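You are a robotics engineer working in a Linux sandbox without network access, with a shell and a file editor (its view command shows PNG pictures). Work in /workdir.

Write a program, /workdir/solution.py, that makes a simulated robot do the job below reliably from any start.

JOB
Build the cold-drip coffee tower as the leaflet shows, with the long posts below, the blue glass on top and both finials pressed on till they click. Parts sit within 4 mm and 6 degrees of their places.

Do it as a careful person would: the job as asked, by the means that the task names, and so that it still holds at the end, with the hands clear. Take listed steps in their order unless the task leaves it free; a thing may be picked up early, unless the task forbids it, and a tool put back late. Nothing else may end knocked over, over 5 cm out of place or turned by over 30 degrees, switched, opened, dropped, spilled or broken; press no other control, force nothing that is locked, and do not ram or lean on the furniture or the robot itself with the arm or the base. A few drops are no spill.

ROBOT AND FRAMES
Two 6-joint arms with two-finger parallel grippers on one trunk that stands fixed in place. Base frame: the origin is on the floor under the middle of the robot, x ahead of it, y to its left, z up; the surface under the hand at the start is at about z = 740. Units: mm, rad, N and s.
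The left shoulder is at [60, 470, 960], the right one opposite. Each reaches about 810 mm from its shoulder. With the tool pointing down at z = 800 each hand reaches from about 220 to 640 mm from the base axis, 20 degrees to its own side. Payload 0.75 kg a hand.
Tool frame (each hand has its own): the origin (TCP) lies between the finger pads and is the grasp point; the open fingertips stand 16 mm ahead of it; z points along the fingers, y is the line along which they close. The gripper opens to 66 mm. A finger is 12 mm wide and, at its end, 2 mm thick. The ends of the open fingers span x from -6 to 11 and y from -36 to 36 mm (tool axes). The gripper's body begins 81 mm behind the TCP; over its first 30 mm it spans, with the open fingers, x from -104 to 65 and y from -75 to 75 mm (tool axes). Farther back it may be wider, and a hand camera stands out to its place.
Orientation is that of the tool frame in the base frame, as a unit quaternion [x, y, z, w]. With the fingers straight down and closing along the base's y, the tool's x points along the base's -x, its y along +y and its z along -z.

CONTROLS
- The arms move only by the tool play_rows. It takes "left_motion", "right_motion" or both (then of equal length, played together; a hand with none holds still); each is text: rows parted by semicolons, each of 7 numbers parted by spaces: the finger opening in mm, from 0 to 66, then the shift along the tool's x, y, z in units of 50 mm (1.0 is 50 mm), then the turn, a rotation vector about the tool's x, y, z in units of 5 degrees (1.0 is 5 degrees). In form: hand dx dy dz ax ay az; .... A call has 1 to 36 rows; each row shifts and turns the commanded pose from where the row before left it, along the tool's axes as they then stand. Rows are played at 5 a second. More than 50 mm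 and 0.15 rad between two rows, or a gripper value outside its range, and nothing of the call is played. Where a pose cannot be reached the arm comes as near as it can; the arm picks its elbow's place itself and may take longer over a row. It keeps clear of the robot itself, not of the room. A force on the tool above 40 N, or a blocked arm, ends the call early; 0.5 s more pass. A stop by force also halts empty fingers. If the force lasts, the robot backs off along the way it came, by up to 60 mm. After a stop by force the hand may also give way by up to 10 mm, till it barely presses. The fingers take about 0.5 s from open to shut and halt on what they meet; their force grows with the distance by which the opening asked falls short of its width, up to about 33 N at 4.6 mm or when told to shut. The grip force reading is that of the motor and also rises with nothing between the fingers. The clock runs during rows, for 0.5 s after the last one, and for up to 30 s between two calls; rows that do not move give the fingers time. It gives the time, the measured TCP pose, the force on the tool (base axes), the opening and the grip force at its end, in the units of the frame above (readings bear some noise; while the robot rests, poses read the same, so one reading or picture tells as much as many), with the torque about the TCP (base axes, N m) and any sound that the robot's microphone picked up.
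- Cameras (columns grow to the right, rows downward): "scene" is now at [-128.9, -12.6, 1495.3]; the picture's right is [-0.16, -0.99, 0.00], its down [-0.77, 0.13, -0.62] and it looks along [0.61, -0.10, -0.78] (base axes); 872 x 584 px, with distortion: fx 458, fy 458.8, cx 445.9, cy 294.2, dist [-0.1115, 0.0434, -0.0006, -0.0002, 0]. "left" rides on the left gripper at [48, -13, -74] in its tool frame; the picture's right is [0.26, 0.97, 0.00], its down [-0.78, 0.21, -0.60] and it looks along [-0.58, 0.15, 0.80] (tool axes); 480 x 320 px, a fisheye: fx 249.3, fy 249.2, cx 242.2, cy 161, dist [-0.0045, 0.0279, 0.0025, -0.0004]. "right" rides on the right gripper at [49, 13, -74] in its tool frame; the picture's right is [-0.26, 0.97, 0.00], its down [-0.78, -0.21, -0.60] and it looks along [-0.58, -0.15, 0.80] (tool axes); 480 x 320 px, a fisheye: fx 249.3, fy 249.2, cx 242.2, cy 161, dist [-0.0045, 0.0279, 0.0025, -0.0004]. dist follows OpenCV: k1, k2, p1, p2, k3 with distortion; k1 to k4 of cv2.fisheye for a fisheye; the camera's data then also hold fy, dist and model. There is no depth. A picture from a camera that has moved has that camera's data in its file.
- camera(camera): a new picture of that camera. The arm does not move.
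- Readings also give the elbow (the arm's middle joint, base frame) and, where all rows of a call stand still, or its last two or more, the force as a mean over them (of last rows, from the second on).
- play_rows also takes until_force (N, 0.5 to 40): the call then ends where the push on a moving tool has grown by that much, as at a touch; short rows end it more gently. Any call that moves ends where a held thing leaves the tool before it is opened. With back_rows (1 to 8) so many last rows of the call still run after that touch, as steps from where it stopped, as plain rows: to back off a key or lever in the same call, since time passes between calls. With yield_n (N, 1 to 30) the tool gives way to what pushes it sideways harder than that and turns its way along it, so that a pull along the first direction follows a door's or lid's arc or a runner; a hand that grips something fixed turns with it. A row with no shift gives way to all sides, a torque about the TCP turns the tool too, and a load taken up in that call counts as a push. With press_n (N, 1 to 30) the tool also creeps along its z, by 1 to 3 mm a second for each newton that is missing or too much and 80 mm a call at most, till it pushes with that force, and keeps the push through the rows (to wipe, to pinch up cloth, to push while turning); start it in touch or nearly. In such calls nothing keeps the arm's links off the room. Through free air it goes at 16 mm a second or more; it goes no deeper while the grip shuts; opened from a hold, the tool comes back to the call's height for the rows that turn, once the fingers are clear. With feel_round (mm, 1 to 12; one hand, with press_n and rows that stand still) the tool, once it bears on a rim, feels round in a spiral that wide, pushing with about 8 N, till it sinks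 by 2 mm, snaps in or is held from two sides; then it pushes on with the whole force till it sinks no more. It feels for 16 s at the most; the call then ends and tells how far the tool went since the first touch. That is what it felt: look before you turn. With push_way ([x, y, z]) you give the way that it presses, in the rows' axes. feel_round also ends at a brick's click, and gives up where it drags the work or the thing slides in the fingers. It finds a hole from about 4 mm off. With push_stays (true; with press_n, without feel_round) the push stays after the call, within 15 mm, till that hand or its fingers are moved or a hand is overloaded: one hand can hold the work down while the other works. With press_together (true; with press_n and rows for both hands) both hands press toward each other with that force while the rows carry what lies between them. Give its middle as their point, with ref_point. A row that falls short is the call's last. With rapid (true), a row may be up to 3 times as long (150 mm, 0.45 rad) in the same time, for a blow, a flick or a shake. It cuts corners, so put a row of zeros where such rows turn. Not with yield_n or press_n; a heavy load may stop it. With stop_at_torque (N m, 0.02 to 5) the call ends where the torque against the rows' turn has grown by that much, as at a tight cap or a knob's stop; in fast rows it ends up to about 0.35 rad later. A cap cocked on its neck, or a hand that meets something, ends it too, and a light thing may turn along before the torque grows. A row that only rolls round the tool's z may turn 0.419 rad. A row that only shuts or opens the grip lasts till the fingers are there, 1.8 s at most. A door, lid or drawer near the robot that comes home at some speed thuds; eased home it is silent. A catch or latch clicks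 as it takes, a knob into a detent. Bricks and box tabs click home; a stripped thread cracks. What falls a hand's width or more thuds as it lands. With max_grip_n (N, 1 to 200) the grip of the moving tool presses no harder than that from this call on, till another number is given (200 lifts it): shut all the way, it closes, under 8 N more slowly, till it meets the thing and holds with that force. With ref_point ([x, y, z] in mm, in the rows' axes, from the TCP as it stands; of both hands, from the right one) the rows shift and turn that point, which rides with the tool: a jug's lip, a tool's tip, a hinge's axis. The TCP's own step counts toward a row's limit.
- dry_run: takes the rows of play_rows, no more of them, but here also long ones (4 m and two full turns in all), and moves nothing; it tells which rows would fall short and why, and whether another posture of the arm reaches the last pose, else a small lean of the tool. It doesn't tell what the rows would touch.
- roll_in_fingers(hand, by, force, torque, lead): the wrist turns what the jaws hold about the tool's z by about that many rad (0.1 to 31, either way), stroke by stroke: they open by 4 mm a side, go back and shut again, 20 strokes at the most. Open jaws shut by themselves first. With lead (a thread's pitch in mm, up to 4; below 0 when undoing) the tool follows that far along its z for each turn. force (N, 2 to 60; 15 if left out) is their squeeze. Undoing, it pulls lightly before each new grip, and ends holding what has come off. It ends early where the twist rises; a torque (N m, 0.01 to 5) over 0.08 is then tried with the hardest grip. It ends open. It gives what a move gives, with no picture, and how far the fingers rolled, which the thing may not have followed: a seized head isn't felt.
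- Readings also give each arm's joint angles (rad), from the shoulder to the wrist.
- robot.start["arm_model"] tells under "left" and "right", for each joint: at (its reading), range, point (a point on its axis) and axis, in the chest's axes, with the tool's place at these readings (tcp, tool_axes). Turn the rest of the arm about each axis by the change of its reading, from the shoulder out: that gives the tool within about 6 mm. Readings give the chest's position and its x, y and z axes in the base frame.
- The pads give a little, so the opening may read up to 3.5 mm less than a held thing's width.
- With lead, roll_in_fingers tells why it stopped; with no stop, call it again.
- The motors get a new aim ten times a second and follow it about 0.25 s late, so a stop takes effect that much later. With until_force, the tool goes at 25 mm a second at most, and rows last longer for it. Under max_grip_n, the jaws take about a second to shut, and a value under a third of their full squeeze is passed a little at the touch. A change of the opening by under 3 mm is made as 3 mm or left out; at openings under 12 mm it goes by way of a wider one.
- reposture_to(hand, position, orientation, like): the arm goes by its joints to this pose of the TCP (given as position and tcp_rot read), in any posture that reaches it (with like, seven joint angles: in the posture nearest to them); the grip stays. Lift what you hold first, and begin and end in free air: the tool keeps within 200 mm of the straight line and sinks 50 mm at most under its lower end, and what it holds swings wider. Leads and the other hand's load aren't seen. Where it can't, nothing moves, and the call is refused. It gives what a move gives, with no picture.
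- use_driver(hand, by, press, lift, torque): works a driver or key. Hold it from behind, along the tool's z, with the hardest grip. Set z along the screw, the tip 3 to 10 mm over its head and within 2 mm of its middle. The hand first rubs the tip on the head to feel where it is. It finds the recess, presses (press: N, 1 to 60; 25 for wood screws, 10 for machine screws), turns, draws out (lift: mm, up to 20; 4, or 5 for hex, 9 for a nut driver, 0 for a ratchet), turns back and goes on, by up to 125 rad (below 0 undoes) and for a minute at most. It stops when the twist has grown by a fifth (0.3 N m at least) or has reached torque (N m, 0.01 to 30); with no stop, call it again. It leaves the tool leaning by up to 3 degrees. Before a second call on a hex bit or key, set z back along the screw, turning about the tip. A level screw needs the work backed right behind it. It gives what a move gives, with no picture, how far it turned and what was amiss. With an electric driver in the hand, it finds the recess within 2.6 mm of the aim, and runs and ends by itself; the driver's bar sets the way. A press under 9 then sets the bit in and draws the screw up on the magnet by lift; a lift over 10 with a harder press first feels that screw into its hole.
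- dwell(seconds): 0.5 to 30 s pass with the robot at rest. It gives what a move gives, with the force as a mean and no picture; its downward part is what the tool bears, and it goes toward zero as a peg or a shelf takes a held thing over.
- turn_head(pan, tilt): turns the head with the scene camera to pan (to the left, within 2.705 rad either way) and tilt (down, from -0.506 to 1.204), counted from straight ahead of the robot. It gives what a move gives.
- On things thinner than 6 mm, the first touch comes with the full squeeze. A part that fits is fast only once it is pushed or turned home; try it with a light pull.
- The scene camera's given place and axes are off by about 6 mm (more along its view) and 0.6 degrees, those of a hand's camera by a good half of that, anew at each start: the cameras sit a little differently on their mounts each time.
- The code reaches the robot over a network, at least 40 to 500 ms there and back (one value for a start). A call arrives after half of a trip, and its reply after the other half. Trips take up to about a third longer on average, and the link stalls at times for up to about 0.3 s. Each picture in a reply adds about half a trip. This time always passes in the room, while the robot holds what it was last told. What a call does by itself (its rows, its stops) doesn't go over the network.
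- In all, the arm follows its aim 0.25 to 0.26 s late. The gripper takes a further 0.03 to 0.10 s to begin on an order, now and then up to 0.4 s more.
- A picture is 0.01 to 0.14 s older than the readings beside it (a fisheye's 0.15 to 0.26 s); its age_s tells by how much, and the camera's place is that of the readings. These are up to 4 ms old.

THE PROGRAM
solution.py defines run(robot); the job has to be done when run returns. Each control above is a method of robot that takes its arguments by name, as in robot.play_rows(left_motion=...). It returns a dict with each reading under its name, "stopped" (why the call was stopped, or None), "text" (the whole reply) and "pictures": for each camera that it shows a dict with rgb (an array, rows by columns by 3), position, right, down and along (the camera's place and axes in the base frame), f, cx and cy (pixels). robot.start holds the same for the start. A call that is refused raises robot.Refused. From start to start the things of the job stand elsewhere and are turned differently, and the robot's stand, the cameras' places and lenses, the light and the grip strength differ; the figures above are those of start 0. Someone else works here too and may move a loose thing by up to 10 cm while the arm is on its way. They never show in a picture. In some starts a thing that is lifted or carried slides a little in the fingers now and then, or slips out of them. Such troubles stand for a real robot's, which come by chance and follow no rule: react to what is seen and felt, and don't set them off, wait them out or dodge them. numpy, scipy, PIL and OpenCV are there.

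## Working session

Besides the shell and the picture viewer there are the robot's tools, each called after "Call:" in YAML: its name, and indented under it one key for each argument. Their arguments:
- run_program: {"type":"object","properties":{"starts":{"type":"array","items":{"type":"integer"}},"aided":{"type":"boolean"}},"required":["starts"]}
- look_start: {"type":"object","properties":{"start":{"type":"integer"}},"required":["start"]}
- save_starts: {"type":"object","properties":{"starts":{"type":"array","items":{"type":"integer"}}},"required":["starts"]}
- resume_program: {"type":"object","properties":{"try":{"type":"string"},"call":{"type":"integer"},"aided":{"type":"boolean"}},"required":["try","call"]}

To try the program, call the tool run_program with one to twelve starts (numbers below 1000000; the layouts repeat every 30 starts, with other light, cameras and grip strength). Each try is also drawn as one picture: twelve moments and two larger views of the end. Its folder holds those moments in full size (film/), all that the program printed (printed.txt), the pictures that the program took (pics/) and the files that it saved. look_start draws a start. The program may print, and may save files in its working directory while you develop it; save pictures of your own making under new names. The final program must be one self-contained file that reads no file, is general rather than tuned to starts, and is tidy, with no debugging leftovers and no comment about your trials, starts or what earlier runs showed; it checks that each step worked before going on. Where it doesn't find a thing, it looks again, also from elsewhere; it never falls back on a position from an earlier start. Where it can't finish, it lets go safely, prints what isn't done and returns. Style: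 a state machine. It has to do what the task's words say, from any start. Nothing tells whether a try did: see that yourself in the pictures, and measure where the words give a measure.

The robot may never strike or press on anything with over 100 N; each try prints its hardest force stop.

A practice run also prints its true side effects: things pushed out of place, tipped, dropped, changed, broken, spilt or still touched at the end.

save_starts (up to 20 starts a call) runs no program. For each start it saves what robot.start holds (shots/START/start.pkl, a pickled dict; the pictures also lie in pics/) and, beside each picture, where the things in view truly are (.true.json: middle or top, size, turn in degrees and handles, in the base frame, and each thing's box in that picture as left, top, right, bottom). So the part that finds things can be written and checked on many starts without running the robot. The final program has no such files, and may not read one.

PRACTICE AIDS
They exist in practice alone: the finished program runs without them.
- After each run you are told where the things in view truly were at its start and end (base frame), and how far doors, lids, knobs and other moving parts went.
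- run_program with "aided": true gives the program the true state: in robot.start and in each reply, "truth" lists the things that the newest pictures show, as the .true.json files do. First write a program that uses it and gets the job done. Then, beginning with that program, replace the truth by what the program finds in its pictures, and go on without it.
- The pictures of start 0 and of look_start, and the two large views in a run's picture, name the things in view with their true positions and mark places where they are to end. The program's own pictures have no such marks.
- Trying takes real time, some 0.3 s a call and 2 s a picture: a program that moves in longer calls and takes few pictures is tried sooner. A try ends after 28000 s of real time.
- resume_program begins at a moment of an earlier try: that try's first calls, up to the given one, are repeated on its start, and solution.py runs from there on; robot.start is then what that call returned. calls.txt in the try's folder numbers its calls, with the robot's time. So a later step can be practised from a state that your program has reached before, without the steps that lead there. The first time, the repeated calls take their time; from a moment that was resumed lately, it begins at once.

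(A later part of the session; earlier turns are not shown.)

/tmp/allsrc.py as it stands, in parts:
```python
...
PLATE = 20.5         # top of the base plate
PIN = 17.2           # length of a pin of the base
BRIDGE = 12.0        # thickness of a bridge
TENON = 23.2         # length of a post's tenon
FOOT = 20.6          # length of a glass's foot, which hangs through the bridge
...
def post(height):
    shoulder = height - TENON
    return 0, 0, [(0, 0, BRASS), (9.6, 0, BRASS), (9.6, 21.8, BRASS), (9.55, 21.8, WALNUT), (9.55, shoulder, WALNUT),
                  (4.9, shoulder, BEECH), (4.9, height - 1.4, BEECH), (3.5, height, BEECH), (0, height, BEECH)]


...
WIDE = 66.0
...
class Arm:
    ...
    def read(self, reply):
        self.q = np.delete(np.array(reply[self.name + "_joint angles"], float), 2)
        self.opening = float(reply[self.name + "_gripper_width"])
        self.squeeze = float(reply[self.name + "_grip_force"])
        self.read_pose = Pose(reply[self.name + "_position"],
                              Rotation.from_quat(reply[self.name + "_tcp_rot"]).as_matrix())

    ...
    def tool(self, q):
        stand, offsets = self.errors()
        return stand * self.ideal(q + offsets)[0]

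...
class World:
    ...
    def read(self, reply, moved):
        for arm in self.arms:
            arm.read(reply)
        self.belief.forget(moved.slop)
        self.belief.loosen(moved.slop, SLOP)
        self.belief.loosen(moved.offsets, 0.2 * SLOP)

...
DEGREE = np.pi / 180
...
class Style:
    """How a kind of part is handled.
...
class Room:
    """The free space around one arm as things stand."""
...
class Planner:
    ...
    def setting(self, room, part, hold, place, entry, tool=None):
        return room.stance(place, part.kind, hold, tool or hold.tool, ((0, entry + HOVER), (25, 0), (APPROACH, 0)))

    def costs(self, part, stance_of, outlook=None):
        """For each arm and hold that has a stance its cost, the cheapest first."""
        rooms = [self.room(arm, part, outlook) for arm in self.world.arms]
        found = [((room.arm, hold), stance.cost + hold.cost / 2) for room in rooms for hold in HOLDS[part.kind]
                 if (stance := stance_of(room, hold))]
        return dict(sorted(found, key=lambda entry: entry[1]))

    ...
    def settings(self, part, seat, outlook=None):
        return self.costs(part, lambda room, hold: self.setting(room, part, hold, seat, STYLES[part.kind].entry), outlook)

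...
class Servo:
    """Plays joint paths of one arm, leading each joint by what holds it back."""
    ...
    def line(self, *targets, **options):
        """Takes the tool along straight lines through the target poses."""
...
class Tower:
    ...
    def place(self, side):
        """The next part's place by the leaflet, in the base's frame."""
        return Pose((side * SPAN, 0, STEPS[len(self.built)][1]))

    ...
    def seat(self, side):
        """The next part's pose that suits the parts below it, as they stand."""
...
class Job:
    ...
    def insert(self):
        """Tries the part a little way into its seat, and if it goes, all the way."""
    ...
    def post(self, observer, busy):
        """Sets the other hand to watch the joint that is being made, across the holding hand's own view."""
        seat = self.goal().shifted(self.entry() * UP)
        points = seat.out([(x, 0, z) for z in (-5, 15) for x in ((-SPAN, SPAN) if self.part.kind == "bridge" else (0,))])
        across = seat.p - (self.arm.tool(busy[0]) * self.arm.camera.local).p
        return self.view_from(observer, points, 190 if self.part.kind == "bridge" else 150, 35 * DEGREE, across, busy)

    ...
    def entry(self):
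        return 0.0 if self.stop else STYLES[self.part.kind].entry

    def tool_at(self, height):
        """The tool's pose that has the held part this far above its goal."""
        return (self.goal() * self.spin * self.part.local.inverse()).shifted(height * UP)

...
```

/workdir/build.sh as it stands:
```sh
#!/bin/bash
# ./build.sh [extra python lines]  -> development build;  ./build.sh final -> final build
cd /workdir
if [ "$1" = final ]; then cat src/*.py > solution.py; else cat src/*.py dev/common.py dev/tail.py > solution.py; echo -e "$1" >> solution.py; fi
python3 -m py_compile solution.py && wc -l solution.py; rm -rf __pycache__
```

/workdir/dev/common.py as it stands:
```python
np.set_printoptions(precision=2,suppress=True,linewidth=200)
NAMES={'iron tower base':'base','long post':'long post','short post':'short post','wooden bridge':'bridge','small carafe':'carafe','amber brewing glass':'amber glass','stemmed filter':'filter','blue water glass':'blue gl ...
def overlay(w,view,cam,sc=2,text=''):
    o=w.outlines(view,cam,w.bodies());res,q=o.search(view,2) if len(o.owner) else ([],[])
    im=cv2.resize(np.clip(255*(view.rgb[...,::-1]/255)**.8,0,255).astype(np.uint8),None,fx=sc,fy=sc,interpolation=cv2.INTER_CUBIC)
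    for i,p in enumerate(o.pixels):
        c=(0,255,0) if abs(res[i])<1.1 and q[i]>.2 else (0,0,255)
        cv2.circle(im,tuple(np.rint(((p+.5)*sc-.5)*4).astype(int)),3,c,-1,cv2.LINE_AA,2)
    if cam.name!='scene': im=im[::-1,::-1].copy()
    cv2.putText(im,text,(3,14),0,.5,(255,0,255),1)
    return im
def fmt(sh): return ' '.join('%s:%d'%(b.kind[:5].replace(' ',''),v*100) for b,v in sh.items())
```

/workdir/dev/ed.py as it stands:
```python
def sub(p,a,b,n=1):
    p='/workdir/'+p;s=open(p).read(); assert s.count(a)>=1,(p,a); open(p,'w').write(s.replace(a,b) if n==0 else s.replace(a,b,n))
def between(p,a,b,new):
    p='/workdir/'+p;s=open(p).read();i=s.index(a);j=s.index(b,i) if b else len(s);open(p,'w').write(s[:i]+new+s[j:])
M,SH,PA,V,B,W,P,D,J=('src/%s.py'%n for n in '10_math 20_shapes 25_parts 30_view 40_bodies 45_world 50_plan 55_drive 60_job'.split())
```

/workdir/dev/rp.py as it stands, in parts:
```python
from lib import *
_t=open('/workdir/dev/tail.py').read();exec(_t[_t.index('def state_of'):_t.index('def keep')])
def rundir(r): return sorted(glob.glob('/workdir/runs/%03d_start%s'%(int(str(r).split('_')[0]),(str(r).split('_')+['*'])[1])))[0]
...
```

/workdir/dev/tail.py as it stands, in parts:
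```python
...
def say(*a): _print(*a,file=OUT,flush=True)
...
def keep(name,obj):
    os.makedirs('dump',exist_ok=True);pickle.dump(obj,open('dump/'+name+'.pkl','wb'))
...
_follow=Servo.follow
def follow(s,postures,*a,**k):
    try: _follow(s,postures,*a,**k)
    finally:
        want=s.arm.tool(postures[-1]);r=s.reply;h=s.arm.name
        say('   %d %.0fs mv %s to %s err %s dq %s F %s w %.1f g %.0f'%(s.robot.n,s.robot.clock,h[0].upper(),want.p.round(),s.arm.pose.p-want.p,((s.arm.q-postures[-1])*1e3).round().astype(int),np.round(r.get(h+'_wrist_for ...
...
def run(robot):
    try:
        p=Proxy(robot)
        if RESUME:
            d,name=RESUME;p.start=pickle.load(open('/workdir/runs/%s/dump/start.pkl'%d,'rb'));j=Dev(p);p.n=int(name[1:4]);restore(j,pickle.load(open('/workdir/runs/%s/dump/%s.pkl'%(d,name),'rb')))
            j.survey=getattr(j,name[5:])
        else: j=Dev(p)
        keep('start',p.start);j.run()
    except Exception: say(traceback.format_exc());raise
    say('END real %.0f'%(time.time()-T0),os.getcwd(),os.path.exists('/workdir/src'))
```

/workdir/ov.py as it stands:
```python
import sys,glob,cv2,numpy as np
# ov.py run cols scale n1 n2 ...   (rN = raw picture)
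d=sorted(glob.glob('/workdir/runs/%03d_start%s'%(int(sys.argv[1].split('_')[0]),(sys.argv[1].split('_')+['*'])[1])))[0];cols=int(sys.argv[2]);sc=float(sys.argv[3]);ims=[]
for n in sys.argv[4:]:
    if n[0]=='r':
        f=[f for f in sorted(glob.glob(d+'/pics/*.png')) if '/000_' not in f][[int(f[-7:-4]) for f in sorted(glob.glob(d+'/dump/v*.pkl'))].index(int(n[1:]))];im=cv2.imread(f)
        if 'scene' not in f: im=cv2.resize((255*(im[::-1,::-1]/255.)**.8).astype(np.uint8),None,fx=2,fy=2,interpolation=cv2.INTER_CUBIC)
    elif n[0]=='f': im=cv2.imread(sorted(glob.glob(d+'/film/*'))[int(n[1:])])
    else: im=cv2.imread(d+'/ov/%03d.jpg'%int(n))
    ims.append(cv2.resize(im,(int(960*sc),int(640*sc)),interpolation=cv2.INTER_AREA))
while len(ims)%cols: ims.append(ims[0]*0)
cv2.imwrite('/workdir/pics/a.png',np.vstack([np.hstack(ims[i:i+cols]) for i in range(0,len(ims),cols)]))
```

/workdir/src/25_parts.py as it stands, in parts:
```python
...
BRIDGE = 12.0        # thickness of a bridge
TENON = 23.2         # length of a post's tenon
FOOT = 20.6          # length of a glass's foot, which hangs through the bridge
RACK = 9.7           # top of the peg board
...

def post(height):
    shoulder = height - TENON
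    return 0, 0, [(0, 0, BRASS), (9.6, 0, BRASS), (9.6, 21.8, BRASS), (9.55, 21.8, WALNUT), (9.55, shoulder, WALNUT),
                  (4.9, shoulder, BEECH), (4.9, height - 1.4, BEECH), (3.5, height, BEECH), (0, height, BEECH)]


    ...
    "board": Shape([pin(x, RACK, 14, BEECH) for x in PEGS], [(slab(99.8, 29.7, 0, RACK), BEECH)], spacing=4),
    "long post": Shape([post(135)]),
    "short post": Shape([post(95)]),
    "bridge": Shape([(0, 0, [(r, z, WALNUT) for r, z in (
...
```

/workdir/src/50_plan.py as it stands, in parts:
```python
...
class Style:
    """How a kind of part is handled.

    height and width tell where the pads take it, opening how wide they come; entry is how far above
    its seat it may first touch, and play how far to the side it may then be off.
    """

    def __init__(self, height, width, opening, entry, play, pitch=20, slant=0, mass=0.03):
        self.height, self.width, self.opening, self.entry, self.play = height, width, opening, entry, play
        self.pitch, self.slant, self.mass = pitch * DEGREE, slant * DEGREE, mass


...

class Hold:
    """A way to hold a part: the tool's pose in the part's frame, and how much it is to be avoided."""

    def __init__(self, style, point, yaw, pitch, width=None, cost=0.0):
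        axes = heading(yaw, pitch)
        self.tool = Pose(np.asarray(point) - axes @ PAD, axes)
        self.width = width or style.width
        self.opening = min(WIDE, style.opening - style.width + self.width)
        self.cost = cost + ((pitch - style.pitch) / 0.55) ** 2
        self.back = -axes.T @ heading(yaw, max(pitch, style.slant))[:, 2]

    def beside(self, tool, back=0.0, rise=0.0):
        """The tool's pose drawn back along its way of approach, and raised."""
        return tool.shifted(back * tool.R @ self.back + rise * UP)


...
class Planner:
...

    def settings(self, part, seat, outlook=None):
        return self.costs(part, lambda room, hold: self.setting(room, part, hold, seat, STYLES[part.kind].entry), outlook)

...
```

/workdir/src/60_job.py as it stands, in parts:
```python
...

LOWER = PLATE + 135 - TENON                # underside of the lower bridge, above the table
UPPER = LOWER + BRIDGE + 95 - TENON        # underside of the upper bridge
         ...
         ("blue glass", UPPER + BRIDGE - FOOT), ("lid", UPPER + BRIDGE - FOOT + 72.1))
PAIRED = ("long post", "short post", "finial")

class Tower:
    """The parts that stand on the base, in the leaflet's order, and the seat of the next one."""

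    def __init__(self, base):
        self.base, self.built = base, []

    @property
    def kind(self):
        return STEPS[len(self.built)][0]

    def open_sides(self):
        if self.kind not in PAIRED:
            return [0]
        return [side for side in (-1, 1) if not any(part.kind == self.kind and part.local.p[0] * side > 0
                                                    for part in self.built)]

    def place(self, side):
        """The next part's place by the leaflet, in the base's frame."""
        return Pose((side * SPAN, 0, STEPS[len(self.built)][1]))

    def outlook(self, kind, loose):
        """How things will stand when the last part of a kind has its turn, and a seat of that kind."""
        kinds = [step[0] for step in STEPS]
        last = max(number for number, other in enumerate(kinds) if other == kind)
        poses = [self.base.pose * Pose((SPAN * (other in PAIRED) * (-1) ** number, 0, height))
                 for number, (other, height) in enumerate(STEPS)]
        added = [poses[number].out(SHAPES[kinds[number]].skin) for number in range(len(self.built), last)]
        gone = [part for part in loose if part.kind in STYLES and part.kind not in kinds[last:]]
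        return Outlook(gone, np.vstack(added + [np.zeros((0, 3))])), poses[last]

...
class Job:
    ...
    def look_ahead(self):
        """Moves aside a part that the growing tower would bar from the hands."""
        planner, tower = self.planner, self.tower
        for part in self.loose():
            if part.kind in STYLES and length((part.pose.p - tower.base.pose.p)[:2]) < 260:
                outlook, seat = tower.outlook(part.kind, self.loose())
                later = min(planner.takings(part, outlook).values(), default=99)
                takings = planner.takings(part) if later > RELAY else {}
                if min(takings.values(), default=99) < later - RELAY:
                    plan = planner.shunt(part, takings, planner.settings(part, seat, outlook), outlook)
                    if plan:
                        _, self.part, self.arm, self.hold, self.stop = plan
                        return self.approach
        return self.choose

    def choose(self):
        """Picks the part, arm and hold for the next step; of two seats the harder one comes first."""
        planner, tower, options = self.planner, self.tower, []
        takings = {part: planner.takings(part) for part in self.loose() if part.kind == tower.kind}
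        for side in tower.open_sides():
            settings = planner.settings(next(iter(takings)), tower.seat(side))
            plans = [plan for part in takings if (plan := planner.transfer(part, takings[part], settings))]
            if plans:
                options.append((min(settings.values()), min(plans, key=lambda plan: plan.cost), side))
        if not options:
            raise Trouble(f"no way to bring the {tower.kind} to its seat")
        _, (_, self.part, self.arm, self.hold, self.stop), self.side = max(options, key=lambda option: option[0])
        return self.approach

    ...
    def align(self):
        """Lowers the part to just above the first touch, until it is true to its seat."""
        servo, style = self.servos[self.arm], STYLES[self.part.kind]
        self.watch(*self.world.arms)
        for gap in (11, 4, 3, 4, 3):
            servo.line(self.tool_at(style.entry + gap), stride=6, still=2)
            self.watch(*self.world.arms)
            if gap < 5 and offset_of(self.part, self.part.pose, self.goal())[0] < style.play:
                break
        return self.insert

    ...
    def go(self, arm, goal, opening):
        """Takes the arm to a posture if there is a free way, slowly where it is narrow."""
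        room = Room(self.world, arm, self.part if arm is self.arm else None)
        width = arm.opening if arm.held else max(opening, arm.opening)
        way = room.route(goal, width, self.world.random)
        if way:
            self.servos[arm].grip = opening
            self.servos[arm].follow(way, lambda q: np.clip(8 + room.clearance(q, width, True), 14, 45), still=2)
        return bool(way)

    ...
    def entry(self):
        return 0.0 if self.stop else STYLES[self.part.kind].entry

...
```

```bash
cd /workdir && cat > /tmp/e.py <<'E'
import sys;sys.path.insert(0,'/workdir/dev')
from ed import *
sub(PA,'''TENON = 23.2         # length of a post's tenon
''','''LONG, LONG_TENON = 105.5, 29.5       # a long post up to its shoulder, and its tenon
SHORT, SHORT_TENON = 71.8, 23.2
''')
sub(PA,'''def post(height):
    shoulder = height - TENON
''','''def post(shoulder, tenon):
    height = shoulder + tenon
''')
sub(PA,'post(135)','post(LONG, LONG_TENON)');sub(PA,'post(95)','post(SHORT, SHORT_TENON)')
between(P,'''    height and width tell where''','class Hold:','''    height and width tell where the pads take it, opening how wide they come, and play how far
    to the side it may be off as it enters its seat.
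    """

    def __init__(self, height, width, opening, play, pitch=20, slant=0, mass=0.03):
        self.height, self.width, self.opening, self.play = height, width, opening, play
        self.pitch, self.slant, self.mass = pitch * DEGREE, slant * DEGREE, mass


STYLES = {
    "carafe": Style(38, 60, WIDE, 1.5, pitch=30, slant=50, mass=0.12),
    "long post": Style(84, 19, 36, 1.3, pitch=30),
    "short post": Style(54, 19, 36, 1.3, pitch=30),
    "bridge": Style(12.5, 28, 44, 1.2, pitch=15),
    "amber glass": Style(46, 55, WIDE, 1.5, pitch=30, slant=50, mass=0.12),
    "blue glass": Style(60, 58, WIDE, 1.5, pitch=30, slant=50, mass=0.12),
    "filter": Style(62, 13, 32, 2.0),
    "finial": Style(18, 21, 40, 1.0),
    "lid": Style(26, 17, 36, 1.3),
}


''')
sub(P,'''    def settings(self, part, seat, outlook=None):
        return self.costs(part, lambda room, hold: self.setting(room, part, hold, seat, STYLES[part.kind].entry), outlook)''','''    def settings(self, part, seat, entry, outlook=None):
        return self.costs(part, lambda room, hold: self.setting(room, part, hold, seat, entry), outlook)''')
between(J,'LOWER = PLATE','PAIRED =','''Step = namedtuple("Step", "kind height entry")      # entry: how far above its seat the part may first touch
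LOWER = PLATE + LONG                                # undersides of the bridges, above the table
UPPER = LOWER + BRIDGE + SHORT
STEPS = [Step("carafe", PLATE, 7),
         *[Step("long post", PLATE, PIN)] * 2,
         Step("bridge", LOWER, LONG_TENON),
         Step("amber glass", LOWER + BRIDGE - FOOT, FOOT),
         Step("filter", LOWER + BRIDGE - FOOT + 3, 56),
         *[Step("short post", LOWER + BRIDGE, LONG_TENON - BRIDGE)] * 2,
         Step("bridge", UPPER, SHORT_TENON),
         *[Step("finial", UPPER + BRIDGE, SHORT_TENON - BRIDGE)] * 2,
         Step("blue glass", UPPER + BRIDGE - FOOT, FOOT),
         Step("lid", UPPER + BRIDGE - FOOT + 72.1, 8)]
''')
sub(J,'''    @property
    def kind(self):
        return STEPS[len(self.built)][0]
''','''    @property
    def step(self):
        return STEPS[len(self.built)]

    @property
    def kind(self):
        return self.step.kind
''')
sub(J,'STEPS[len(self.built)][1]))','self.step.height))')
sub(J,'''has its turn, and a seat of that kind."""
        kinds = [step[0] for step in STEPS]''','''has its turn, with its seat and entry."""
        kinds = [step.kind for step in STEPS]''')
sub(J,'for number, (other, height) in enumerate(STEPS)]','for number, (other, height, _) in enumerate(STEPS)]')
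sub(J,'[np.zeros((0, 3))])), poses[last]','[np.zeros((0, 3))])), poses[last], STEPS[last].entry')
sub(J,'outlook, seat = tower.outlook','outlook, seat, entry = tower.outlook')
sub(J,'planner.settings(part, seat, outlook)','planner.settings(part, seat, entry, outlook)')
sub(J,'tower.seat(side))\n            plans','tower.seat(side), tower.step.entry)\n            plans')
sub(J,'room = Room(self.world, arm, self.part if arm is self.arm else None)','room = Room(self.world, arm)')
sub(J,'servo.line(self.tool_at(style.entry + gap)','servo.line(self.tool_at(self.entry() + gap)')
sub(J,'else STYLES[self.part.kind].entry','else self.tower.step.entry')
sub('dev/tail.py','''def follow(s,postures,*a,**k):
    try:''','''MOVES=[]
_send=Servo.send
def send(s,poses,**k):
    q0=s.arm.q.copy();a0=s.aim
    try: _send(s,poses,**k)
    finally: MOVES.append(dict(n=s.robot.n,arm=s.arm.name,q0=q0,q=s.arm.q.copy(),aim0=(a0.p,a0.R),poses=[(p.p,p.R) for p in poses],way=s.way.copy(),held=s.arm.held and s.arm.held.kind,opt=k,F=s.reply.get(s.arm.name+'_wrist_force'),T=s.reply.get(s.arm.name+'_wrist_torque')))
Servo.send=send
def follow(s,postures,*a,**k):
    try:''')
sub('dev/tail.py',"want=s.arm.tool(postures[-1]);","MOVES[-1]['goal']=postures[-1];want=s.arm.tool(postures[-1]);")
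sub('dev/tail.py',"    except Exception: say(traceback.format_exc());raise\n","    except Exception: say(traceback.format_exc());raise\n    finally: keep('moves',MOVES)\n")
E
python3 /tmp/e.py && ./build.sh "STOP_AT=6\nRESUME=('015_start19','s085_choose')"; ls runs/015_start19/dump | grep ^s | tail -5
```

```text
1945 solution.py
s085_approach.pkl
s085_choose.pkl
s085_look_ahead.pkl
s087_recover.pkl
start.pkl
```

Call:
resume_program:
  try: "015_start19"
  call: 85
  aided: true

```text
start 19: the program ran to its end; ended at 328 s after 121 calls; force stops 0; side effects: none; picture: runs/016_start19/film.png
truly, at the start (base frame, mm): iron tower base middle [521.0, 15.0, 759.0], turned 172.0 degrees; long post middle [532.0, 325.0, 817.0], turned -94.0 degrees; short post middle [526.0, 226.0, 797.0], turned -94.0 degrees; wooden bridge middle [319.0, 366.0, 746.0], turned -77.0 degrees; long post middle [529.0, 276.0, 817.0], turned -94.0 degrees; short post middle [522.0, 176.0, 797.0], turned -94.0 degrees; wooden bridge middle [430.0, 260.0, 746.0], turned -90.0 degrees; small carafe middle [531.0, -200.0, 778.0], turned 6.0 degrees; amber brewing glass middle [315.0, -69.0, 769.0], turned 42.0 degrees; stemmed filter middle [471.0, -97.0, 774.0], turned -97.0 degrees; blue water glass middle [491.0, -295.0, 780.0], turned 47.0 degrees; wooden lid middle [372.0, -167.0, 755.0], turned -33.0 degrees; brass finial middle [366.0, 92.0, 752.0], turned 42.0 degrees; brass finial middle [603.0, 222.0, 752.0], turned -11.0 degrees; peg board middle [527.0, 251.0, 752.0], turned -94.0 degrees
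truly, at the end (base frame, mm): iron tower base middle [521.0, 15.0, 759.0], turned 172.0 degrees; long post middle [453.0, 23.0, 827.0], turned -116.0 degrees; short post middle [526.0, 225.0, 797.0], turned -94.0 degrees; wooden bridge middle [319.0, 366.0, 746.0], turned -77.0 degrees; long post middle [589.0, 6.0, 827.0], turned 148.0 degrees; short post middle [522.0, 175.0, 797.0], turned -94.0 degrees; wooden bridge middle [520.0, 14.0, 871.0], turned -8.0 degrees; small carafe middle [521.0, 15.0, 798.0], turned 72.0 degrees; amber brewing glass middle [520.0, 15.0, 886.0], turned 70.0 degrees; stemmed filter middle [521.0, 14.0, 895.0], turned -45.0 degrees; blue water glass middle [491.0, -295.0, 780.0], turned 47.0 degrees; wooden lid middle [372.0, -167.0, 755.0], turned -33.0 degrees; brass finial middle [366.0, 92.0, 752.0], turned 42.0 degrees; brass finial middle [603.0, 222.0, 752.0], turned -11.0 degrees; peg board middle [527.0, 250.0, 752.0], turned -94.0 degrees; coffee tower leaflet middle [801.0, -242.0, 873.0], turned -92.0 degrees
```

```bash
cd /workdir; cat runs/016_start19/out.txt | cut -c1-200 | grep -v '^LOOK_AH\|^CHOOSE\|^TAKE_ST'
```

```text
APPROACH [2] call 85 t 0 real 193 long post left pitch 20 w 19 side -1 stop None at [529.9 318.8 749.7]
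   86 148s mv L to [513. 326. 892.] err [-1.8  1.  -1.3] dq [-2 -4 11  5 -8 -5] F [2 0 2] w 36.3 g 0
   87 look L long  95 | err [-2.6 -7.4  0.2] tilt 0 | mean 92 of 8 
   88 151s mv L to [522. 321. 864.] err [-4.2  1.5 -4.1] dq [-1  0 14  2 -3 -5] F [-6  2  1] w 36.3 g 0
   89 look L long  81 | err [-2.7 -7.4  0.2] tilt 0 | mean 89 of 7 
   90 153s mv L to [529. 318. 840.] err [-0.8 -0.8  0.4] dq [ 3 -3  3 -3 -2  4] F [-6  2  2] w 36.3 g 0
GRASP [2] call 90 t 153 real 206 
   92 156s mv L to [529. 317. 882.] err [ 0.9 -0.9  0.1] dq [-1  3 -5  7  2 -9] F [-1  1 -5] w 18.5 g 33
   93 look L long  55 off [ 81.7 298.8  30.2] (309.8) sig [0.8 0.4 0.6] lean 1.4 inhand [ 0.8 -0.   0.5] | err [-5.  -7.  -0.8] tilt 1 | mean 88 of 9 long:55
CARRY [2] call 93 t 156 real 217 
   94 160s mv R to [359. -84. 836.] err [ 0.5  1.6 -0.9] dq [ -1   5  -8 -19   6  23] F [1 0 2] w 65.9 g 0
   95 164s mv L to [449.  16. 891.] err [ 0.2 -1.7  4.4] dq [ 3 -5 -4 -5  0  2] F [ 2 -2  2] w 18.5 g 33
ALIGN [2] call 95 t 164 real 233 
   96 look L long  48 off [-0.6 -1.  42.9] (1.1) sig [0.4 0.4 0.5] lean 0.8 inhand [ 1.1 -0.   0.3] | err [-5.8 -5.6 -1.1] tilt 1 | mean 88 of 11 long:48
   97 look R long  90 off [-1.  -0.7 43. ] (1.2) sig [0.3 0.3 0.3] lean 0.5 inhand [0.1 0.1 0.7] | err [-5.2 -6.2 -1. ] tilt 1 | mean 92 of 17 finge:36
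   98 168s mv L to [448.  16. 880.] err [-1.5 -1.5  0.8] dq [ 3  0 -3  2  3  2] F [ 2 -2  1] w 18.5 g 33
   99 look L long  44 off [-2.3 -0.4 28.3] (2.3) sig [0.3 0.2 0.3] lean 0.2 inhand [0.2 0.2 0.7] | err [-5.5 -6.3 -1.7] tilt 1 | mean 87 of 10 long:44
   100 look R long  88 off [-2.4 -0.3 28.7] (2.4) sig [0.2 0.2 0.3] lean 0.3 inhand [-0.   0.2  0.6] | err [-5.5 -6.3 -0.3] tilt 1 | mean 91 of 17 finge:38
   101 171s mv L to [448.  16. 873.] err [ 0.3 -0.8  1.9] dq [ 1 -1 -4 -2  2  1] F [ 0 -1  1] w 18.5 g 33
   102 look L long  43 off [-0.6  0.6 22.1] (0.8) sig [0.2 0.2 0.3] lean 0.1 inhand [-0.   0.2  0.6] | err [-5.1 -6.4 -0.9] tilt 0 | mean 87 of 10 long:43
   103 look R long  91 off [-0.6  0.6 22.2] (0.9) sig [0.2 0.2 0.2] lean 0.1 inhand [-0.1  0.2  0.6] | err [-5.  -6.5 -0.8] tilt 0 | mean 91 of 16 finge:41
INSERT [2] call 103 t 171 real 260 
   104 174s mv L to [448.  16. 862.] err [-0.1  0.  -0.4] dq [ 1  1  0 -3  0  5] F [ 2 -3  2] w 18.5 g 33
   105 look L long  42 off [0.7 0.  9.5] (0.7) sig [0.5 0.4 0.5] lean 1.3 inhand [0.3 0.2 0.8] | err [-4.9 -6.  -1.5] tilt 0 | mean 87 of 10 long:42
   106 look R long  87 off [0.2 0.4 9.9] (0.4) sig [0.3 0.3 0.4] lean 0.6 inhand [-0.2  0.3  0.6] | err [-4.7 -6.2 -1.1] tilt 0 | mean 92 of 16 
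   107 178s mv L to [448.  16. 850.] err [1.  1.  0.1] dq [-4 -1  2  6 -2 -3] F [-6  7  0] w 18.5 g 32
   108 look L long  38 off [-0.7  0.7 -0.9] (1.0) sig [2.4 2.3 1.1] lean 0.3 inhand [-0.2  0.3  0.6] | err [-5.  -6.  -0.9] tilt 1 | mean 87 of 9 long:38
   109 look R long  92 off [-0.1  0.2 -0.7] (0.3) sig [0.7 0.7 0.4] lean 0.6 inhand [-0.3  0.3  0.3] | err [-4.8 -6.3 -0.7] tilt 1 | mean 90 of 16 bridg:48
RELEASE [2] call 109 t 178 real 281 
   111 183s mv L to [436.  29. 902.] err [ 0.9 -1.2  1.7] dq [-2 -1 -2  9 -5 -9] F [ 6 -8 -1] w 36.3 g 0
INSPECT [2] call 111 t 183 real 289 
   112 look L long  91 | err [-5.2 -5.9  1.1] tilt 0 | mean 91 of 11 
   113 look R long  98 | err [-4.9 -6.   0.5] tilt 0 | mean 93 of 16 bridg:44
   seated long post [-0.3  0.1 -0.5] lean 0.2
   114 look S long  100 | err [-4.9 -6.1  0.5] tilt 0 | mean 97 of 15 
APPROACH [3] call 114 t 183 real 298 bridge left pitch 15 w 28 side 0 stop None at [426.5 253.8 740. ]
   115 192s mv L to [427. 317. 812.] err [-0.5  1.1 -0.8] dq [-3  3 -2 -1  6 -4] F [ 7 -2 -2] w 44.4 g 0
   116 look L bridg 93 | err [-3.5 -6.1  0. ] tilt 0 | mean 90 of 16 
   117 195s mv L to [427. 310. 783.] err [-1.3  0.8 -0.8] dq [ 0  1  1 -5  4  5] F [-4  2  2] w 44.4 g 0
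   118 look L bridg 92 | err [-3.5 -6.   0. ] tilt 0 | mean 91 of 16 
   119 198s mv L to [427. 303. 759.] err [-0.3  0.7  0. ] dq [-1 -1  2 -2 -2 -2] F [-5  2  1] w 44.4 g 0
GRASP [3] call 119 t 198 real 323 
   121 200s mv L to [427. 303. 784.] err [ 1.4 -0.4 -0.4] dq [ 0  2 -1  5 -6 -7] F [ 0 -1 -5] w 26.6 g 33
   122 look L bridg 66 off [ -87.6  247.1 -100. ] (306.4) sig [0.5 0.7 0.4] lean 0.6 inhand [-1.3  0.5 -1.6] | err [-4.2 -4.4  1. ] tilt 0 | mean 88 of 11 
CARRY [3] call 122 t 200 real 332 
   123 206s mv R to [539. -84. 942.] err [-2.5 -0.   3.5] dq [  1 -13  15   2   1 -15] F [-8 -3  0] w 65.9 g 0
   124 211s mv L to [466.  14. 935.] err [-0.6  1.1 -0.9] dq [ 0 -7 16 -2 -7  0] F [-9 11 -3] w 26.6 g 33
ALIGN [3] call 124 t 211 real 357 
   125 look L bridg 83 off [ 0.5  1.4 49.7] (1.6) sig [0.4 0.2 0.4] lean 0.2 inhand [-2.4  0.8 -0.7] | err [-6.  -7.4  0.7] tilt 0 | mean 96 of 12 
   126 look R bridg 77 off [ 0.3  1.4 49.7] (1.5) sig [0.3 0.2 0.2] lean 0.3 inhand [-2.5  0.8 -0.7] | err [-5.9 -7.2  0.7] tilt 0 | mean 86 of 15 finge:0
   127 214s mv L to [465.  13. 924.] err [0.5 0.1 0.4] dq [-1  1 -4  0  2  1] F [ 2 -3  2] w 26.6 g 33
   128 look L bridg 78 off [ 0.   0.5 40.3] (0.7) sig [0.3 0.2 0.3] lean 0.0 inhand [-2.5  0.8 -0.7] | err [-5.2 -7.2  0.3] tilt 0 | mean 94 of 12 
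   129 look R bridg 87 off [ 0.2  0.4 40.1] (0.7) sig [0.2 0.2 0.2] lean 0.1 inhand [-2.6  0.9 -0.6] | err [-4.9 -7.2  1.1] tilt 0 | mean 89 of 15 finge:17
   130 217s mv L to [464.  13. 917.] err [ 0.3  0.7 -1.7] dq [-1  1  4  0 -2  4] F [ 4 -5  1] w 26.6 g 33
   131 look L bridg 79 off [-0.5  1.1 30.8] (1.5) sig [0.2 0.2 0.3] lean 0.2 inhand [-2.6  0.9 -0.6] | err [-5.6 -7.6  0.8] tilt 0 | mean 95 of 12 
   132 look R bridg 87 off [-0.4  1.1 30.7] (1.5) sig [0.2 0.2 0.2] lean 0.2 inhand [-2.6  0.8 -0.6] | err [-5.5 -7.6  0.7] tilt 0 | mean 88 of 15 finge:12
   133 220s mv L to [465.  13. 916.] err [ 1.6 -1.1  0.4] dq [-1  4 -9 -1 -2 -4] F [ 6 -9  2] w 26.6 g 33
   134 look L bridg 76 off [ 0.8 -1.5 33.5] (1.9) sig [0.2 0.2 0.2] lean 0.4 inhand [-2.6  0.8 -0.6] | err [-5.4 -7.1  0.5] tilt 0 | mean 95 of 11 
   135 look R bridg 95 off [ 0.9 -1.5 33.4] (1.9) sig [0.2 0.2 0.2] lean 0.4 inhand [-2.6  0.8 -0.6] | err [-5.2 -7.1  0.4] tilt 0 | mean 87 of 15 finge:20
   136 223s mv L to [465.  13. 917.] err [0.7 0.3 0.5] dq [-1  1 -3 -1  2 -2] F [ 11 -15   0] w 26.6 g 33
   137 look L bridg 73 off [-0.2 -0.3 34. ] (0.4) sig [0.2 0.2 0.2] lean 0.1 inhand [-2.6  0.8 -0.6] | err [-5.3 -6.9  1. ] tilt 0 | mean 94 of 12 
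   138 look R bridg 93 off [-0.1 -0.2 34. ] (0.3) sig [0.2 0.2 0.2] lean 0.1 inhand [-2.6  0.8 -0.6] | err [-5.2 -6.9  0. ] tilt 0 | mean 88 of 15 finge:25
INSERT [3] call 138 t 223 real 405 
   139 227s mv L to [465.  13. 906.] err [ 0.6  1.8 -0.5] dq [-1 -2  6 -4 -1  2] F [ 0 -1  1] w 26.6 g 33
   140 look L bridg 73 off [-0.6  1.2 22.4] (1.4) sig [0.5 0.3 0.3] lean 0.3 inhand [-2.3  0.8 -0.8] | err [-5.9 -7.5  0.4] tilt 0 | mean 94 of 12 
   141 look R bridg 85 off [-0.4  1.2 22.1] (1.2) sig [0.3 0.2 0.2] lean 0.6 inhand [-2.6  0.7 -0.7] | err [-5.5 -7.4  1.1] tilt 0 | mean 86 of 14 finge:20
   142 231s mv L to [465.  14. 883.] err [-0.6 -0.7  1.7] dq [ 1  1 -7  2  7 -7] F [ 1 -2  2] w 26.6 g 33
   143 look L bridg 77 off [-1.3 -0.6  0.8] (1.6) sig [0.4 0.3 0.3] lean 0.0 inhand [-2.4  0.8 -0.7] | err [-5.3 -7.3  1.8] tilt 0 | mean 95 of 11 
   144 look R bridg 77 off [-0.8 -0.7  0.2] (1.3) sig [0.3 0.2 0.2] lean 0.0 inhand [-2.6  0.8 -0.3] | err [-5.  -7.4  1.2] tilt 0 | mean 84 of 13 finge:27 finge:48
RELEASE [3] call 144 t 231 real 436 
   146 236s mv L to [451.  16. 937.] err [-0.2  0.9  0.6] dq [-1 -3  3  2  1  1] F [ 0  1 -4] w 43.7 g 0
INSPECT [3] call 146 t 236 real 445 
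   147 look L bridg 88 | err [-5.2 -7.   0.7] tilt 0 | mean 97 of 13 
   148 look R bridg 96 | err [-4.9 -7.   0.5] tilt 0 | mean 93 of 14 
   seated bridge [-0.7 -0.4 -0.5] lean 0.1
   149 look S bridg 95 | err [-4.9 -6.9  0.5] tilt 0 | mean 95 of 16 
APPROACH [4] call 149 t 236 real 455 amber glass left pitch 30 w 55 side 0 stop None at [308.9 -74.8 740. ]
   150 245s mv L to [296. -34. 828.] err [ 0.8 -0.1  0.3] dq [-2  1 -5  1  7 -4] F [ 5 -9 -3] w 65.9 g 0
   151 look L amber 93 | err [-6.  -5.8  0. ] tilt 0 | mean 96 of 8 
   152 248s mv L to [303. -55. 808.] err [-0.   1.6 -1. ] dq [ -2  -2   6   3  -3 -10] F [-3  8  1] w 65.9 g 0
   153 look L amber 98 | err [-6.  -5.8  0. ] tilt 0 | mean 95 of 7 
   154 250s mv L to [309. -74. 792.] err [-1.5 -0.4  0.4] dq [ 2 -1  1  0  1 -5] F [-3  7  2] w 65.9 g 0
GRASP [4] call 154 t 250 real 476 
   156 253s mv L to [307. -75. 817.] err [-1.   0.4 -2.2] dq [  0   3   2  11  -1 -10] F [ 0  0 -6] w 55.5 g 34
   157 look L amber 93 off [-209.6  -81.8  -93.5] (225.0) sig [0.6 0.8 0.6] lean 1.1 inhand [-1.8 -0.  -0.2] | err [-6.1 -5.1 -0.1] tilt 0 | mean 97 of 6 
CARRY [4] call 157 t 253 real 486 
   158 257s mv R to [451. -99. 959.] err [0.  2.1 1.7] dq [  0   1  -4  19   1 -12] F [ 7  4 -2] w 65.9 g 0
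   159 262s mv L to [513.   8. 951.] err [-0.4  0.4  1.3] dq [ 2 -6  8 -9 -6 13] F [-9  9 -3] w 55.5 g 32
ALIGN [4] call 159 t 262 real 508 
   160 look L amber 93 off [-0.4  1.2 44. ] (1.3) sig [0.7 0.6 0.6] lean 0.5 inhand [-2.1  0.  -0.1] | err [-5.5 -6.8  0.4] tilt 1 | mean 94 of 6 
   161 look R amber 85 off [-0.1  1.  43.9] (1.0) sig [0.4 0.4 0.4] lean 0.6 inhand [-2.2  0.1  0.1] | err [-5.3 -6.9  0.3] tilt 1 | mean 89 of 14 finge:40
   162 265s mv L to [513.   9. 940.] err [ 0.3 -1.2  2.5] dq [ 2 -1 -4 -3 -1 13] F [ 2 -2  2] w 55.5 g 33
   163 look L amber 93 off [-0.4 -0.8 33.9] (0.9) sig [0.4 0.4 0.4] lean 0.5 inhand [-2.1  0.1  0.1] | err [-5.5 -7.4  0.3] tilt 1 | mean 96 of 6 
   164 look R amber 87 off [-0.4 -0.9 33.8] (0.9) sig [0.3 0.3 0.3] lean 0.6 inhand [-2.1  0.1  0.1] | err [-5.5 -7.4  0.2] tilt 1 | mean 89 of 14 finge:56
   165 269s mv L to [513.   9. 933.] err [ 1.1 -0.2  1.9] dq [-2 -1 -4  5 -1 -4] F [ 0 -2  2] w 55.5 g 33
   166 look L amber 92 off [ 0.1  0.3 26.6] (0.4) sig [0.3 0.3 0.4] lean 0.4 inhand [-2.1  0.1  0. ] | err [-4.9 -7.2  1. ] tilt 1 | mean 95 of 6 
   167 look R amber 88 off [ 0.1  0.3 26.4] (0.3) sig [0.3 0.3 0.3] lean 0.5 inhand [-2.1  0.1  0.1] | err [-4.9 -7.3  0.8] tilt 1 | mean 88 of 14 finge:37
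INSERT [4] call 167 t 269 real 534 
   168 272s mv L to [513.   9. 922.] err [1.5 0.3 2. ] dq [-2  1 -7  0  4 -1] F [ 2 -1  2] w 55.5 g 33
   169 look L amber 89 off [ 0.8  0.7 15.3] (1.0) sig [0.6 0.5 0.6] lean 0.3 inhand [-2.1  0.   0. ] | err [-5.4 -6.9  0.7] tilt 1 | mean 95 of 7 
   170 look R amber 94 off [ 0.8  0.6 15. ] (1.0) sig [0.4 0.4 0.4] lean 0.4 inhand [-2.1  0.   0.2] | err [-5.3 -7.1  0.4] tilt 1 | mean 91 of 14 finge:53
   171 276s mv L to [512.   9. 908.] err [0.8 0.2 2.3] dq [-1 -1 -6 -1  6 -2] F [ 1 -2  2] w 55.5 g 33
   172 look L amber 87 off [-0.1  0.5  1.2] (0.6) sig [0.7 0.6 0.6] lean 0.4 inhand [-2.6 -0.1  0.2] | err [-5.2 -7.2  0.6] tilt 1 | mean 95 of 7 
   173 look R amber 88 off [-0.5  0.7  1.2] (0.9) sig [0.5 0.5 0.4] lean 0.5 inhand [-2.5 -0.1  0.1] | err [-5.4 -7.1  0.6] tilt 1 | mean 87 of 14 finge:40
RELEASE [4] call 173 t 276 real 564 
   175 281s mv L to [482.  39. 942.] err [ 1.  -0.2 -1.2] dq [ 1  6 -7 -7  4  6] F [ 8 -8  0] w 65.5 g 0
INSPECT [4] call 175 t 281 real 575 
   176 look L amber 95 | err [-4.8 -7.2 -0.8] tilt 0 | mean 98 of 10 
   177 look R amber 90 | err [-5.  -7.  -0.5] tilt 0 | mean 92 of 14 
   seated amber glass [-0.9  0.3 -0.9] lean 0.1
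   178 look S amber 96 | err [-5.  -7.  -0.5] tilt 0 | mean 97 of 14 
APPROACH [5] call 178 t 281 real 587 filter right pitch 40 w 13 side 0 stop None at [ 464.8 -103.6  740. ]
   179 291s mv R to [428. -96. 850.] err [2.7 1.7 0.8] dq [ -1   5  -9 -11   0  20] F [-3 -6  2] w 31.8 g 0
   180 look R filte 97 | err [-6.2 -6.5  0. ] tilt 0 | mean 92 of 9 
   181 294s mv R to [447. -99. 827.] err [-1.7  1.9 -0.7] dq [ 6  2  0 -5  0 13] F [-3 -6  2] w 31.8 g 0
   182 look R filte 97 | err [-6.1 -6.5  0. ] tilt 0 | mean 90 of 8 
   183 296s mv R to [ 463. -103.  808.] err [-0.3 -0.7 -0.5] dq [ 0 -1  5 -4 -3  7] F [-5 -5  2] w 31.8 g 0
GRASP [5] call 183 t 296 real 606 
   185 299s mv R to [ 463. -103.  832.] err [1.4 0.8 1.2] dq [  0   4 -11   3   9 -10] F [ 1  0 -5] w 12.6 g 33
   186 look R filte 83 off [ -48.  -110.3  -94.3] (120.3) sig [0.6 0.4 0.5] lean 0.5 inhand [-0.2  0.  -2. ] | err [-6.2 -6.4  0.1] tilt 0 | mean 88 of 7 
CARRY [5] call 186 t 299 real 614 
   187 303s mv L to [512.  92. 978.] err [ 0.4  0.5 -1.6] dq [-1  1  4  1 -3 -6] F [-6  2 -1] w 65.5 g 0
   188 307s mv R to [ 514.    8. 1005.] err [-0.5  0.8  0.8] dq [ 0 -2  4  4 -6 -8] F [-6 -8 -1] w 12.6 g 33
ALIGN [5] call 188 t 307 real 635 
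   189 look R filte 98 off [-0.7  0.9 78.5] (1.1) sig [0.5 0.4 0.5] lean 0.4 inhand [-0.1  0.  -2.5] | err [-5.7 -7.3  0.9] tilt 0 | mean 92 of 10 
   190 look L filte 70 off [-0.2  0.9 78.4] (0.9) sig [0.3 0.3 0.2] lean 0.2 inhand [-0.3 -0.1 -2. ] | err [-5.3 -7.2  0.8] tilt 0 | mean 86 of 13 finge:44
   191 310s mv R to [514.   8. 993.] err [-1.3 -0.5 -8.7] dq [  0   3  20   2 -13  -6] F [3 3 2] w 12.6 g 33
   192 look R filte 99 off [-1.6 -1.1 58.4] (1.9) sig [0.3 0.2 0.3] lean 0.4 inhand [-0.2 -0.1 -2.1] | err [-5.6 -6.9  0.8] tilt 1 | mean 96 of 11 
   193 look L filte 79 off [-1.4 -1.1 58.3] (1.8) sig [0.2 0.2 0.2] lean 0.4 inhand [-0.3 -0.1 -2.1] | err [-5.5 -6.9  0.7] tilt 1 | mean 85 of 13 finge:40
   194 313s mv R to [514.   8. 987.] err [0.3 1.2 3.8] dq [ 1 -1 -9  2  2 -3] F [-2 -1  0] w 12.6 g 33
   195 look R filte 96 off [ 1.2  1.  63.8] (1.6) sig [0.3 0.2 0.3] lean 0.5 inhand [-0.2 -0.1 -2.2] | err [-5.2 -7.2  0.2] tilt 0 | mean 96 of 11 
   196 look L filte 77 off [ 1.3  1.  63.8] (1.7) sig [0.2 0.2 0.2] lean 0.5 inhand [-0.3 -0.1 -2.1] | err [-5.2 -7.2  0.2] tilt 0 | mean 85 of 13 finge:41
INSERT [5] call 196 t 313 real 659 
   197 317s mv R to [514.   8. 976.] err [ 0.1 -1.   1. ] dq [ 0 -3  2 -5  2  4] F [1 1 2] w 12.2 g 33
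   198 look R filte 100 off [ 0.8 -1.1 49.1] (1.4) sig [0.5 0.4 0.4] lean 0.5 inhand [-0.2 -0.  -2.1] | err [-5.8 -7.2  0.5] tilt 0 | mean 95 of 11 
   199 look L filte 76 off [ 0.8 -1.2 49.2] (1.5) sig [0.3 0.3 0.2] lean 0.5 inhand [-0.3 -0.1 -2.1] | err [-5.8 -7.2  0.6] tilt 1 | mean 84 of 13 finge:44
   200 322s mv R to [514.   8. 926.] err [ 0.9 -0.3  3.1] dq [  0   0 -12  -4  15   4] F [-1  0  2] w 12.2 g 33
   201 look R filte 80 off [1.7 0.1 1.6] (1.7) sig [1.8 1.2 0.4] lean 0.9 inhand [-0.2  0.1 -2.1] | err [-5.  -6.3  0. ] tilt 1 | mean 95 of 10 
   202 look L filte -1 off [1.7 0.1 1.6] (1.7) sig [1.8 1.2 0.4] lean 0.9 inhand [-0.2  0.1 -2.1] | err [-5.  -6.2  1. ] tilt 1 | mean 83 of 11 finge:37
RELEASE [5] call 202 t 322 real 686 
   204 327s mv R to [488. -15. 971.] err [ 1.6 -2.6  5.2] dq [-2 -6 -6 -9 14 11] F [ 2  4 -2] w 32.2 g 0
INSPECT [5] call 204 t 327 real 694 
   205 look L filte 85 | err [-5.2 -6.6 -0.1] tilt 0 | mean 88 of 13 finge:53
   206 look R filte 76 | err [-5.2 -6.8 -0.2] tilt 0 | mean 96 of 10 
   seated filter [ 0.1 -0.3  0.4] lean 0.1
END real 697 /workdir/runs/016_start19 True
```

```bash
cd /workdir && python3 ov.py 16 3 0.62 102 103 128 129 144 164 199 202 205
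```

```text
(no output)
```

View /workdir/pics/a.png

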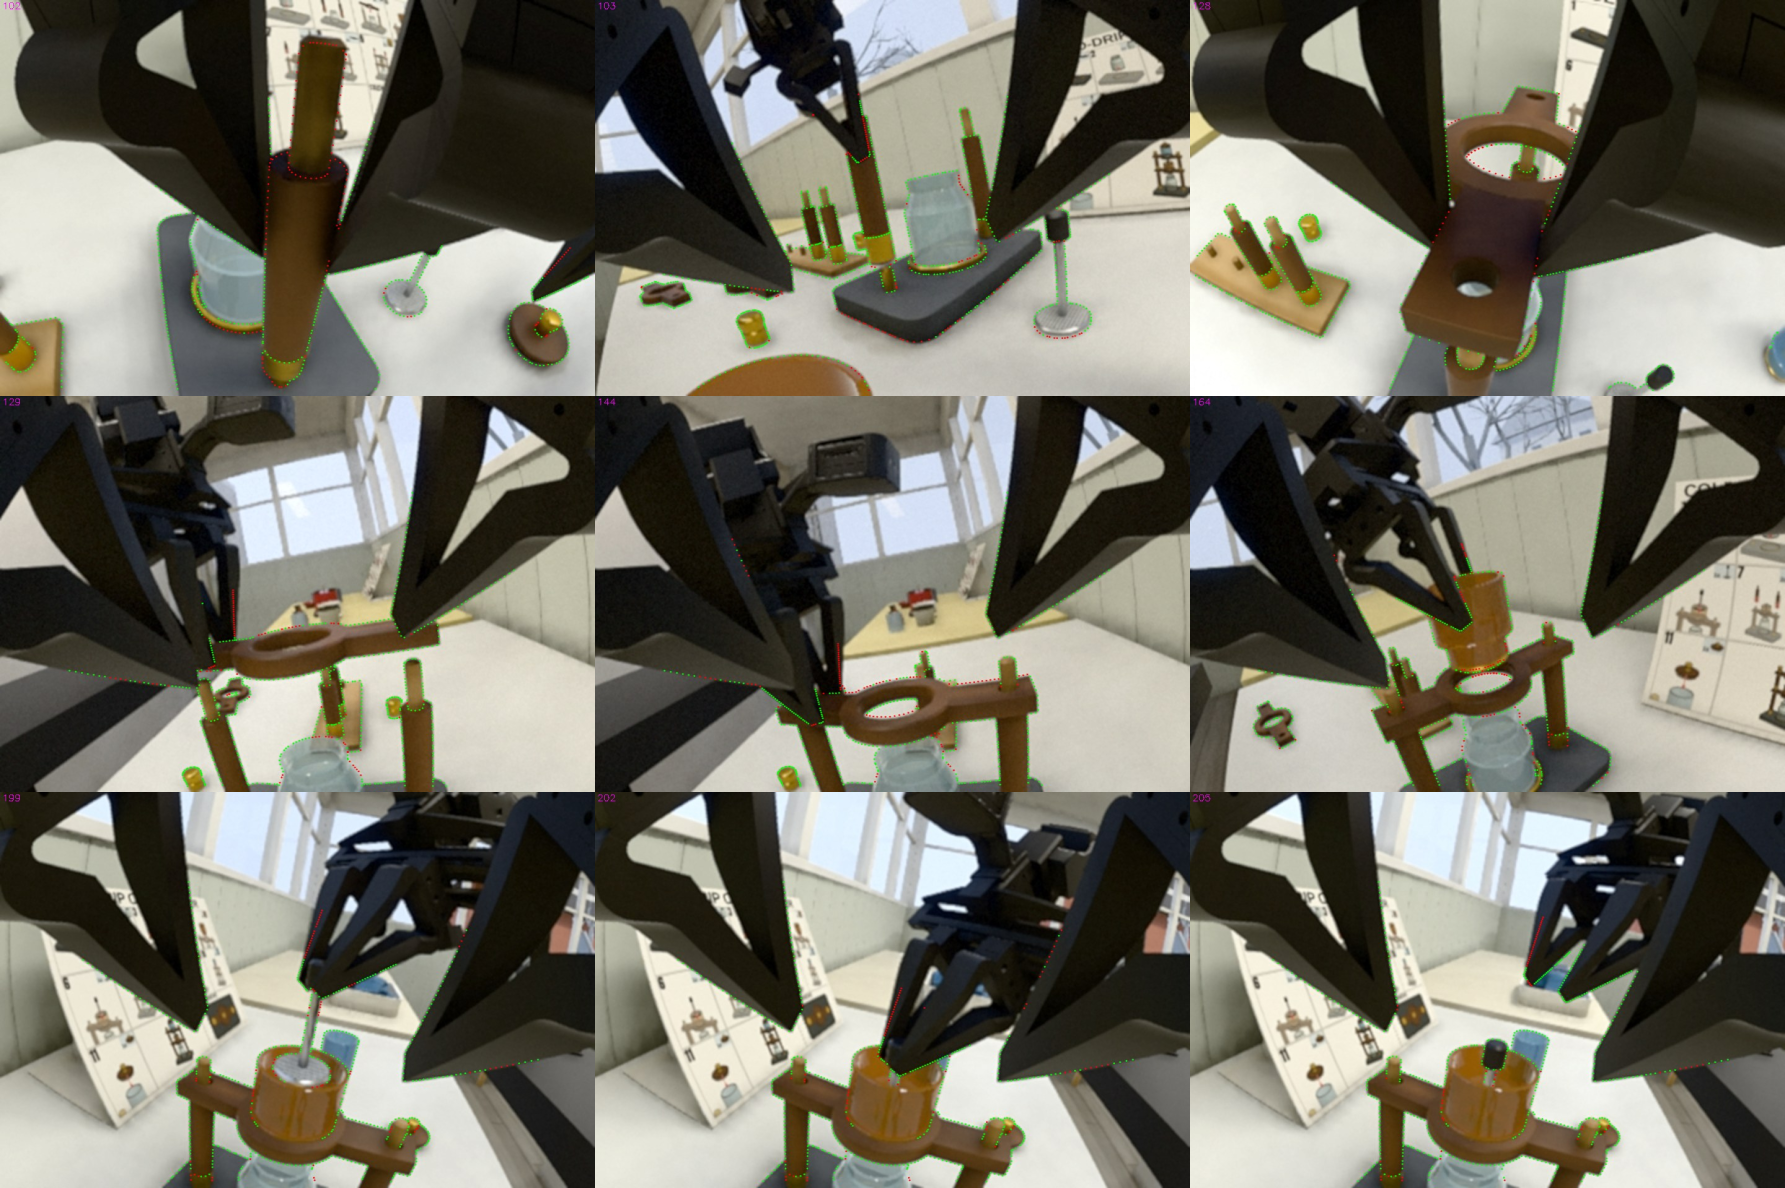

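```bash
cd /workdir && head -3 runs/016_start19/calls.txt; tail -3 runs/016_start19/calls.txt; ls runs/016_start19/dump | grep ^s | tail -3; ./build.sh "STOP_AT=9\nRESUME=('016_start19','s204_inspect')"; python3 - <<'E'
import re
s=open('/workdir/dev/tail.py').read()
s=s.replace("j.survey=getattr(j,name[5:])","j.survey=getattr(j,name[5:]);j.tower_place=j.tower.place(j.side or 0)")
open('/workdir/dev/tail.py','w').write(s)
E
./build.sh "STOP_AT=9\nRESUME=('016_start19','s204_inspect')"
```

```text
1 1.2 s turn_head
2 3.9 s play_rows
3 8.2 s play_rows
204 327.4 s play_rows
205 327.5 s camera
206 328.1 s camera
s202_release.pkl
s204_inspect.pkl
start.pkl
1945 solution.py
1945 solution.py
```

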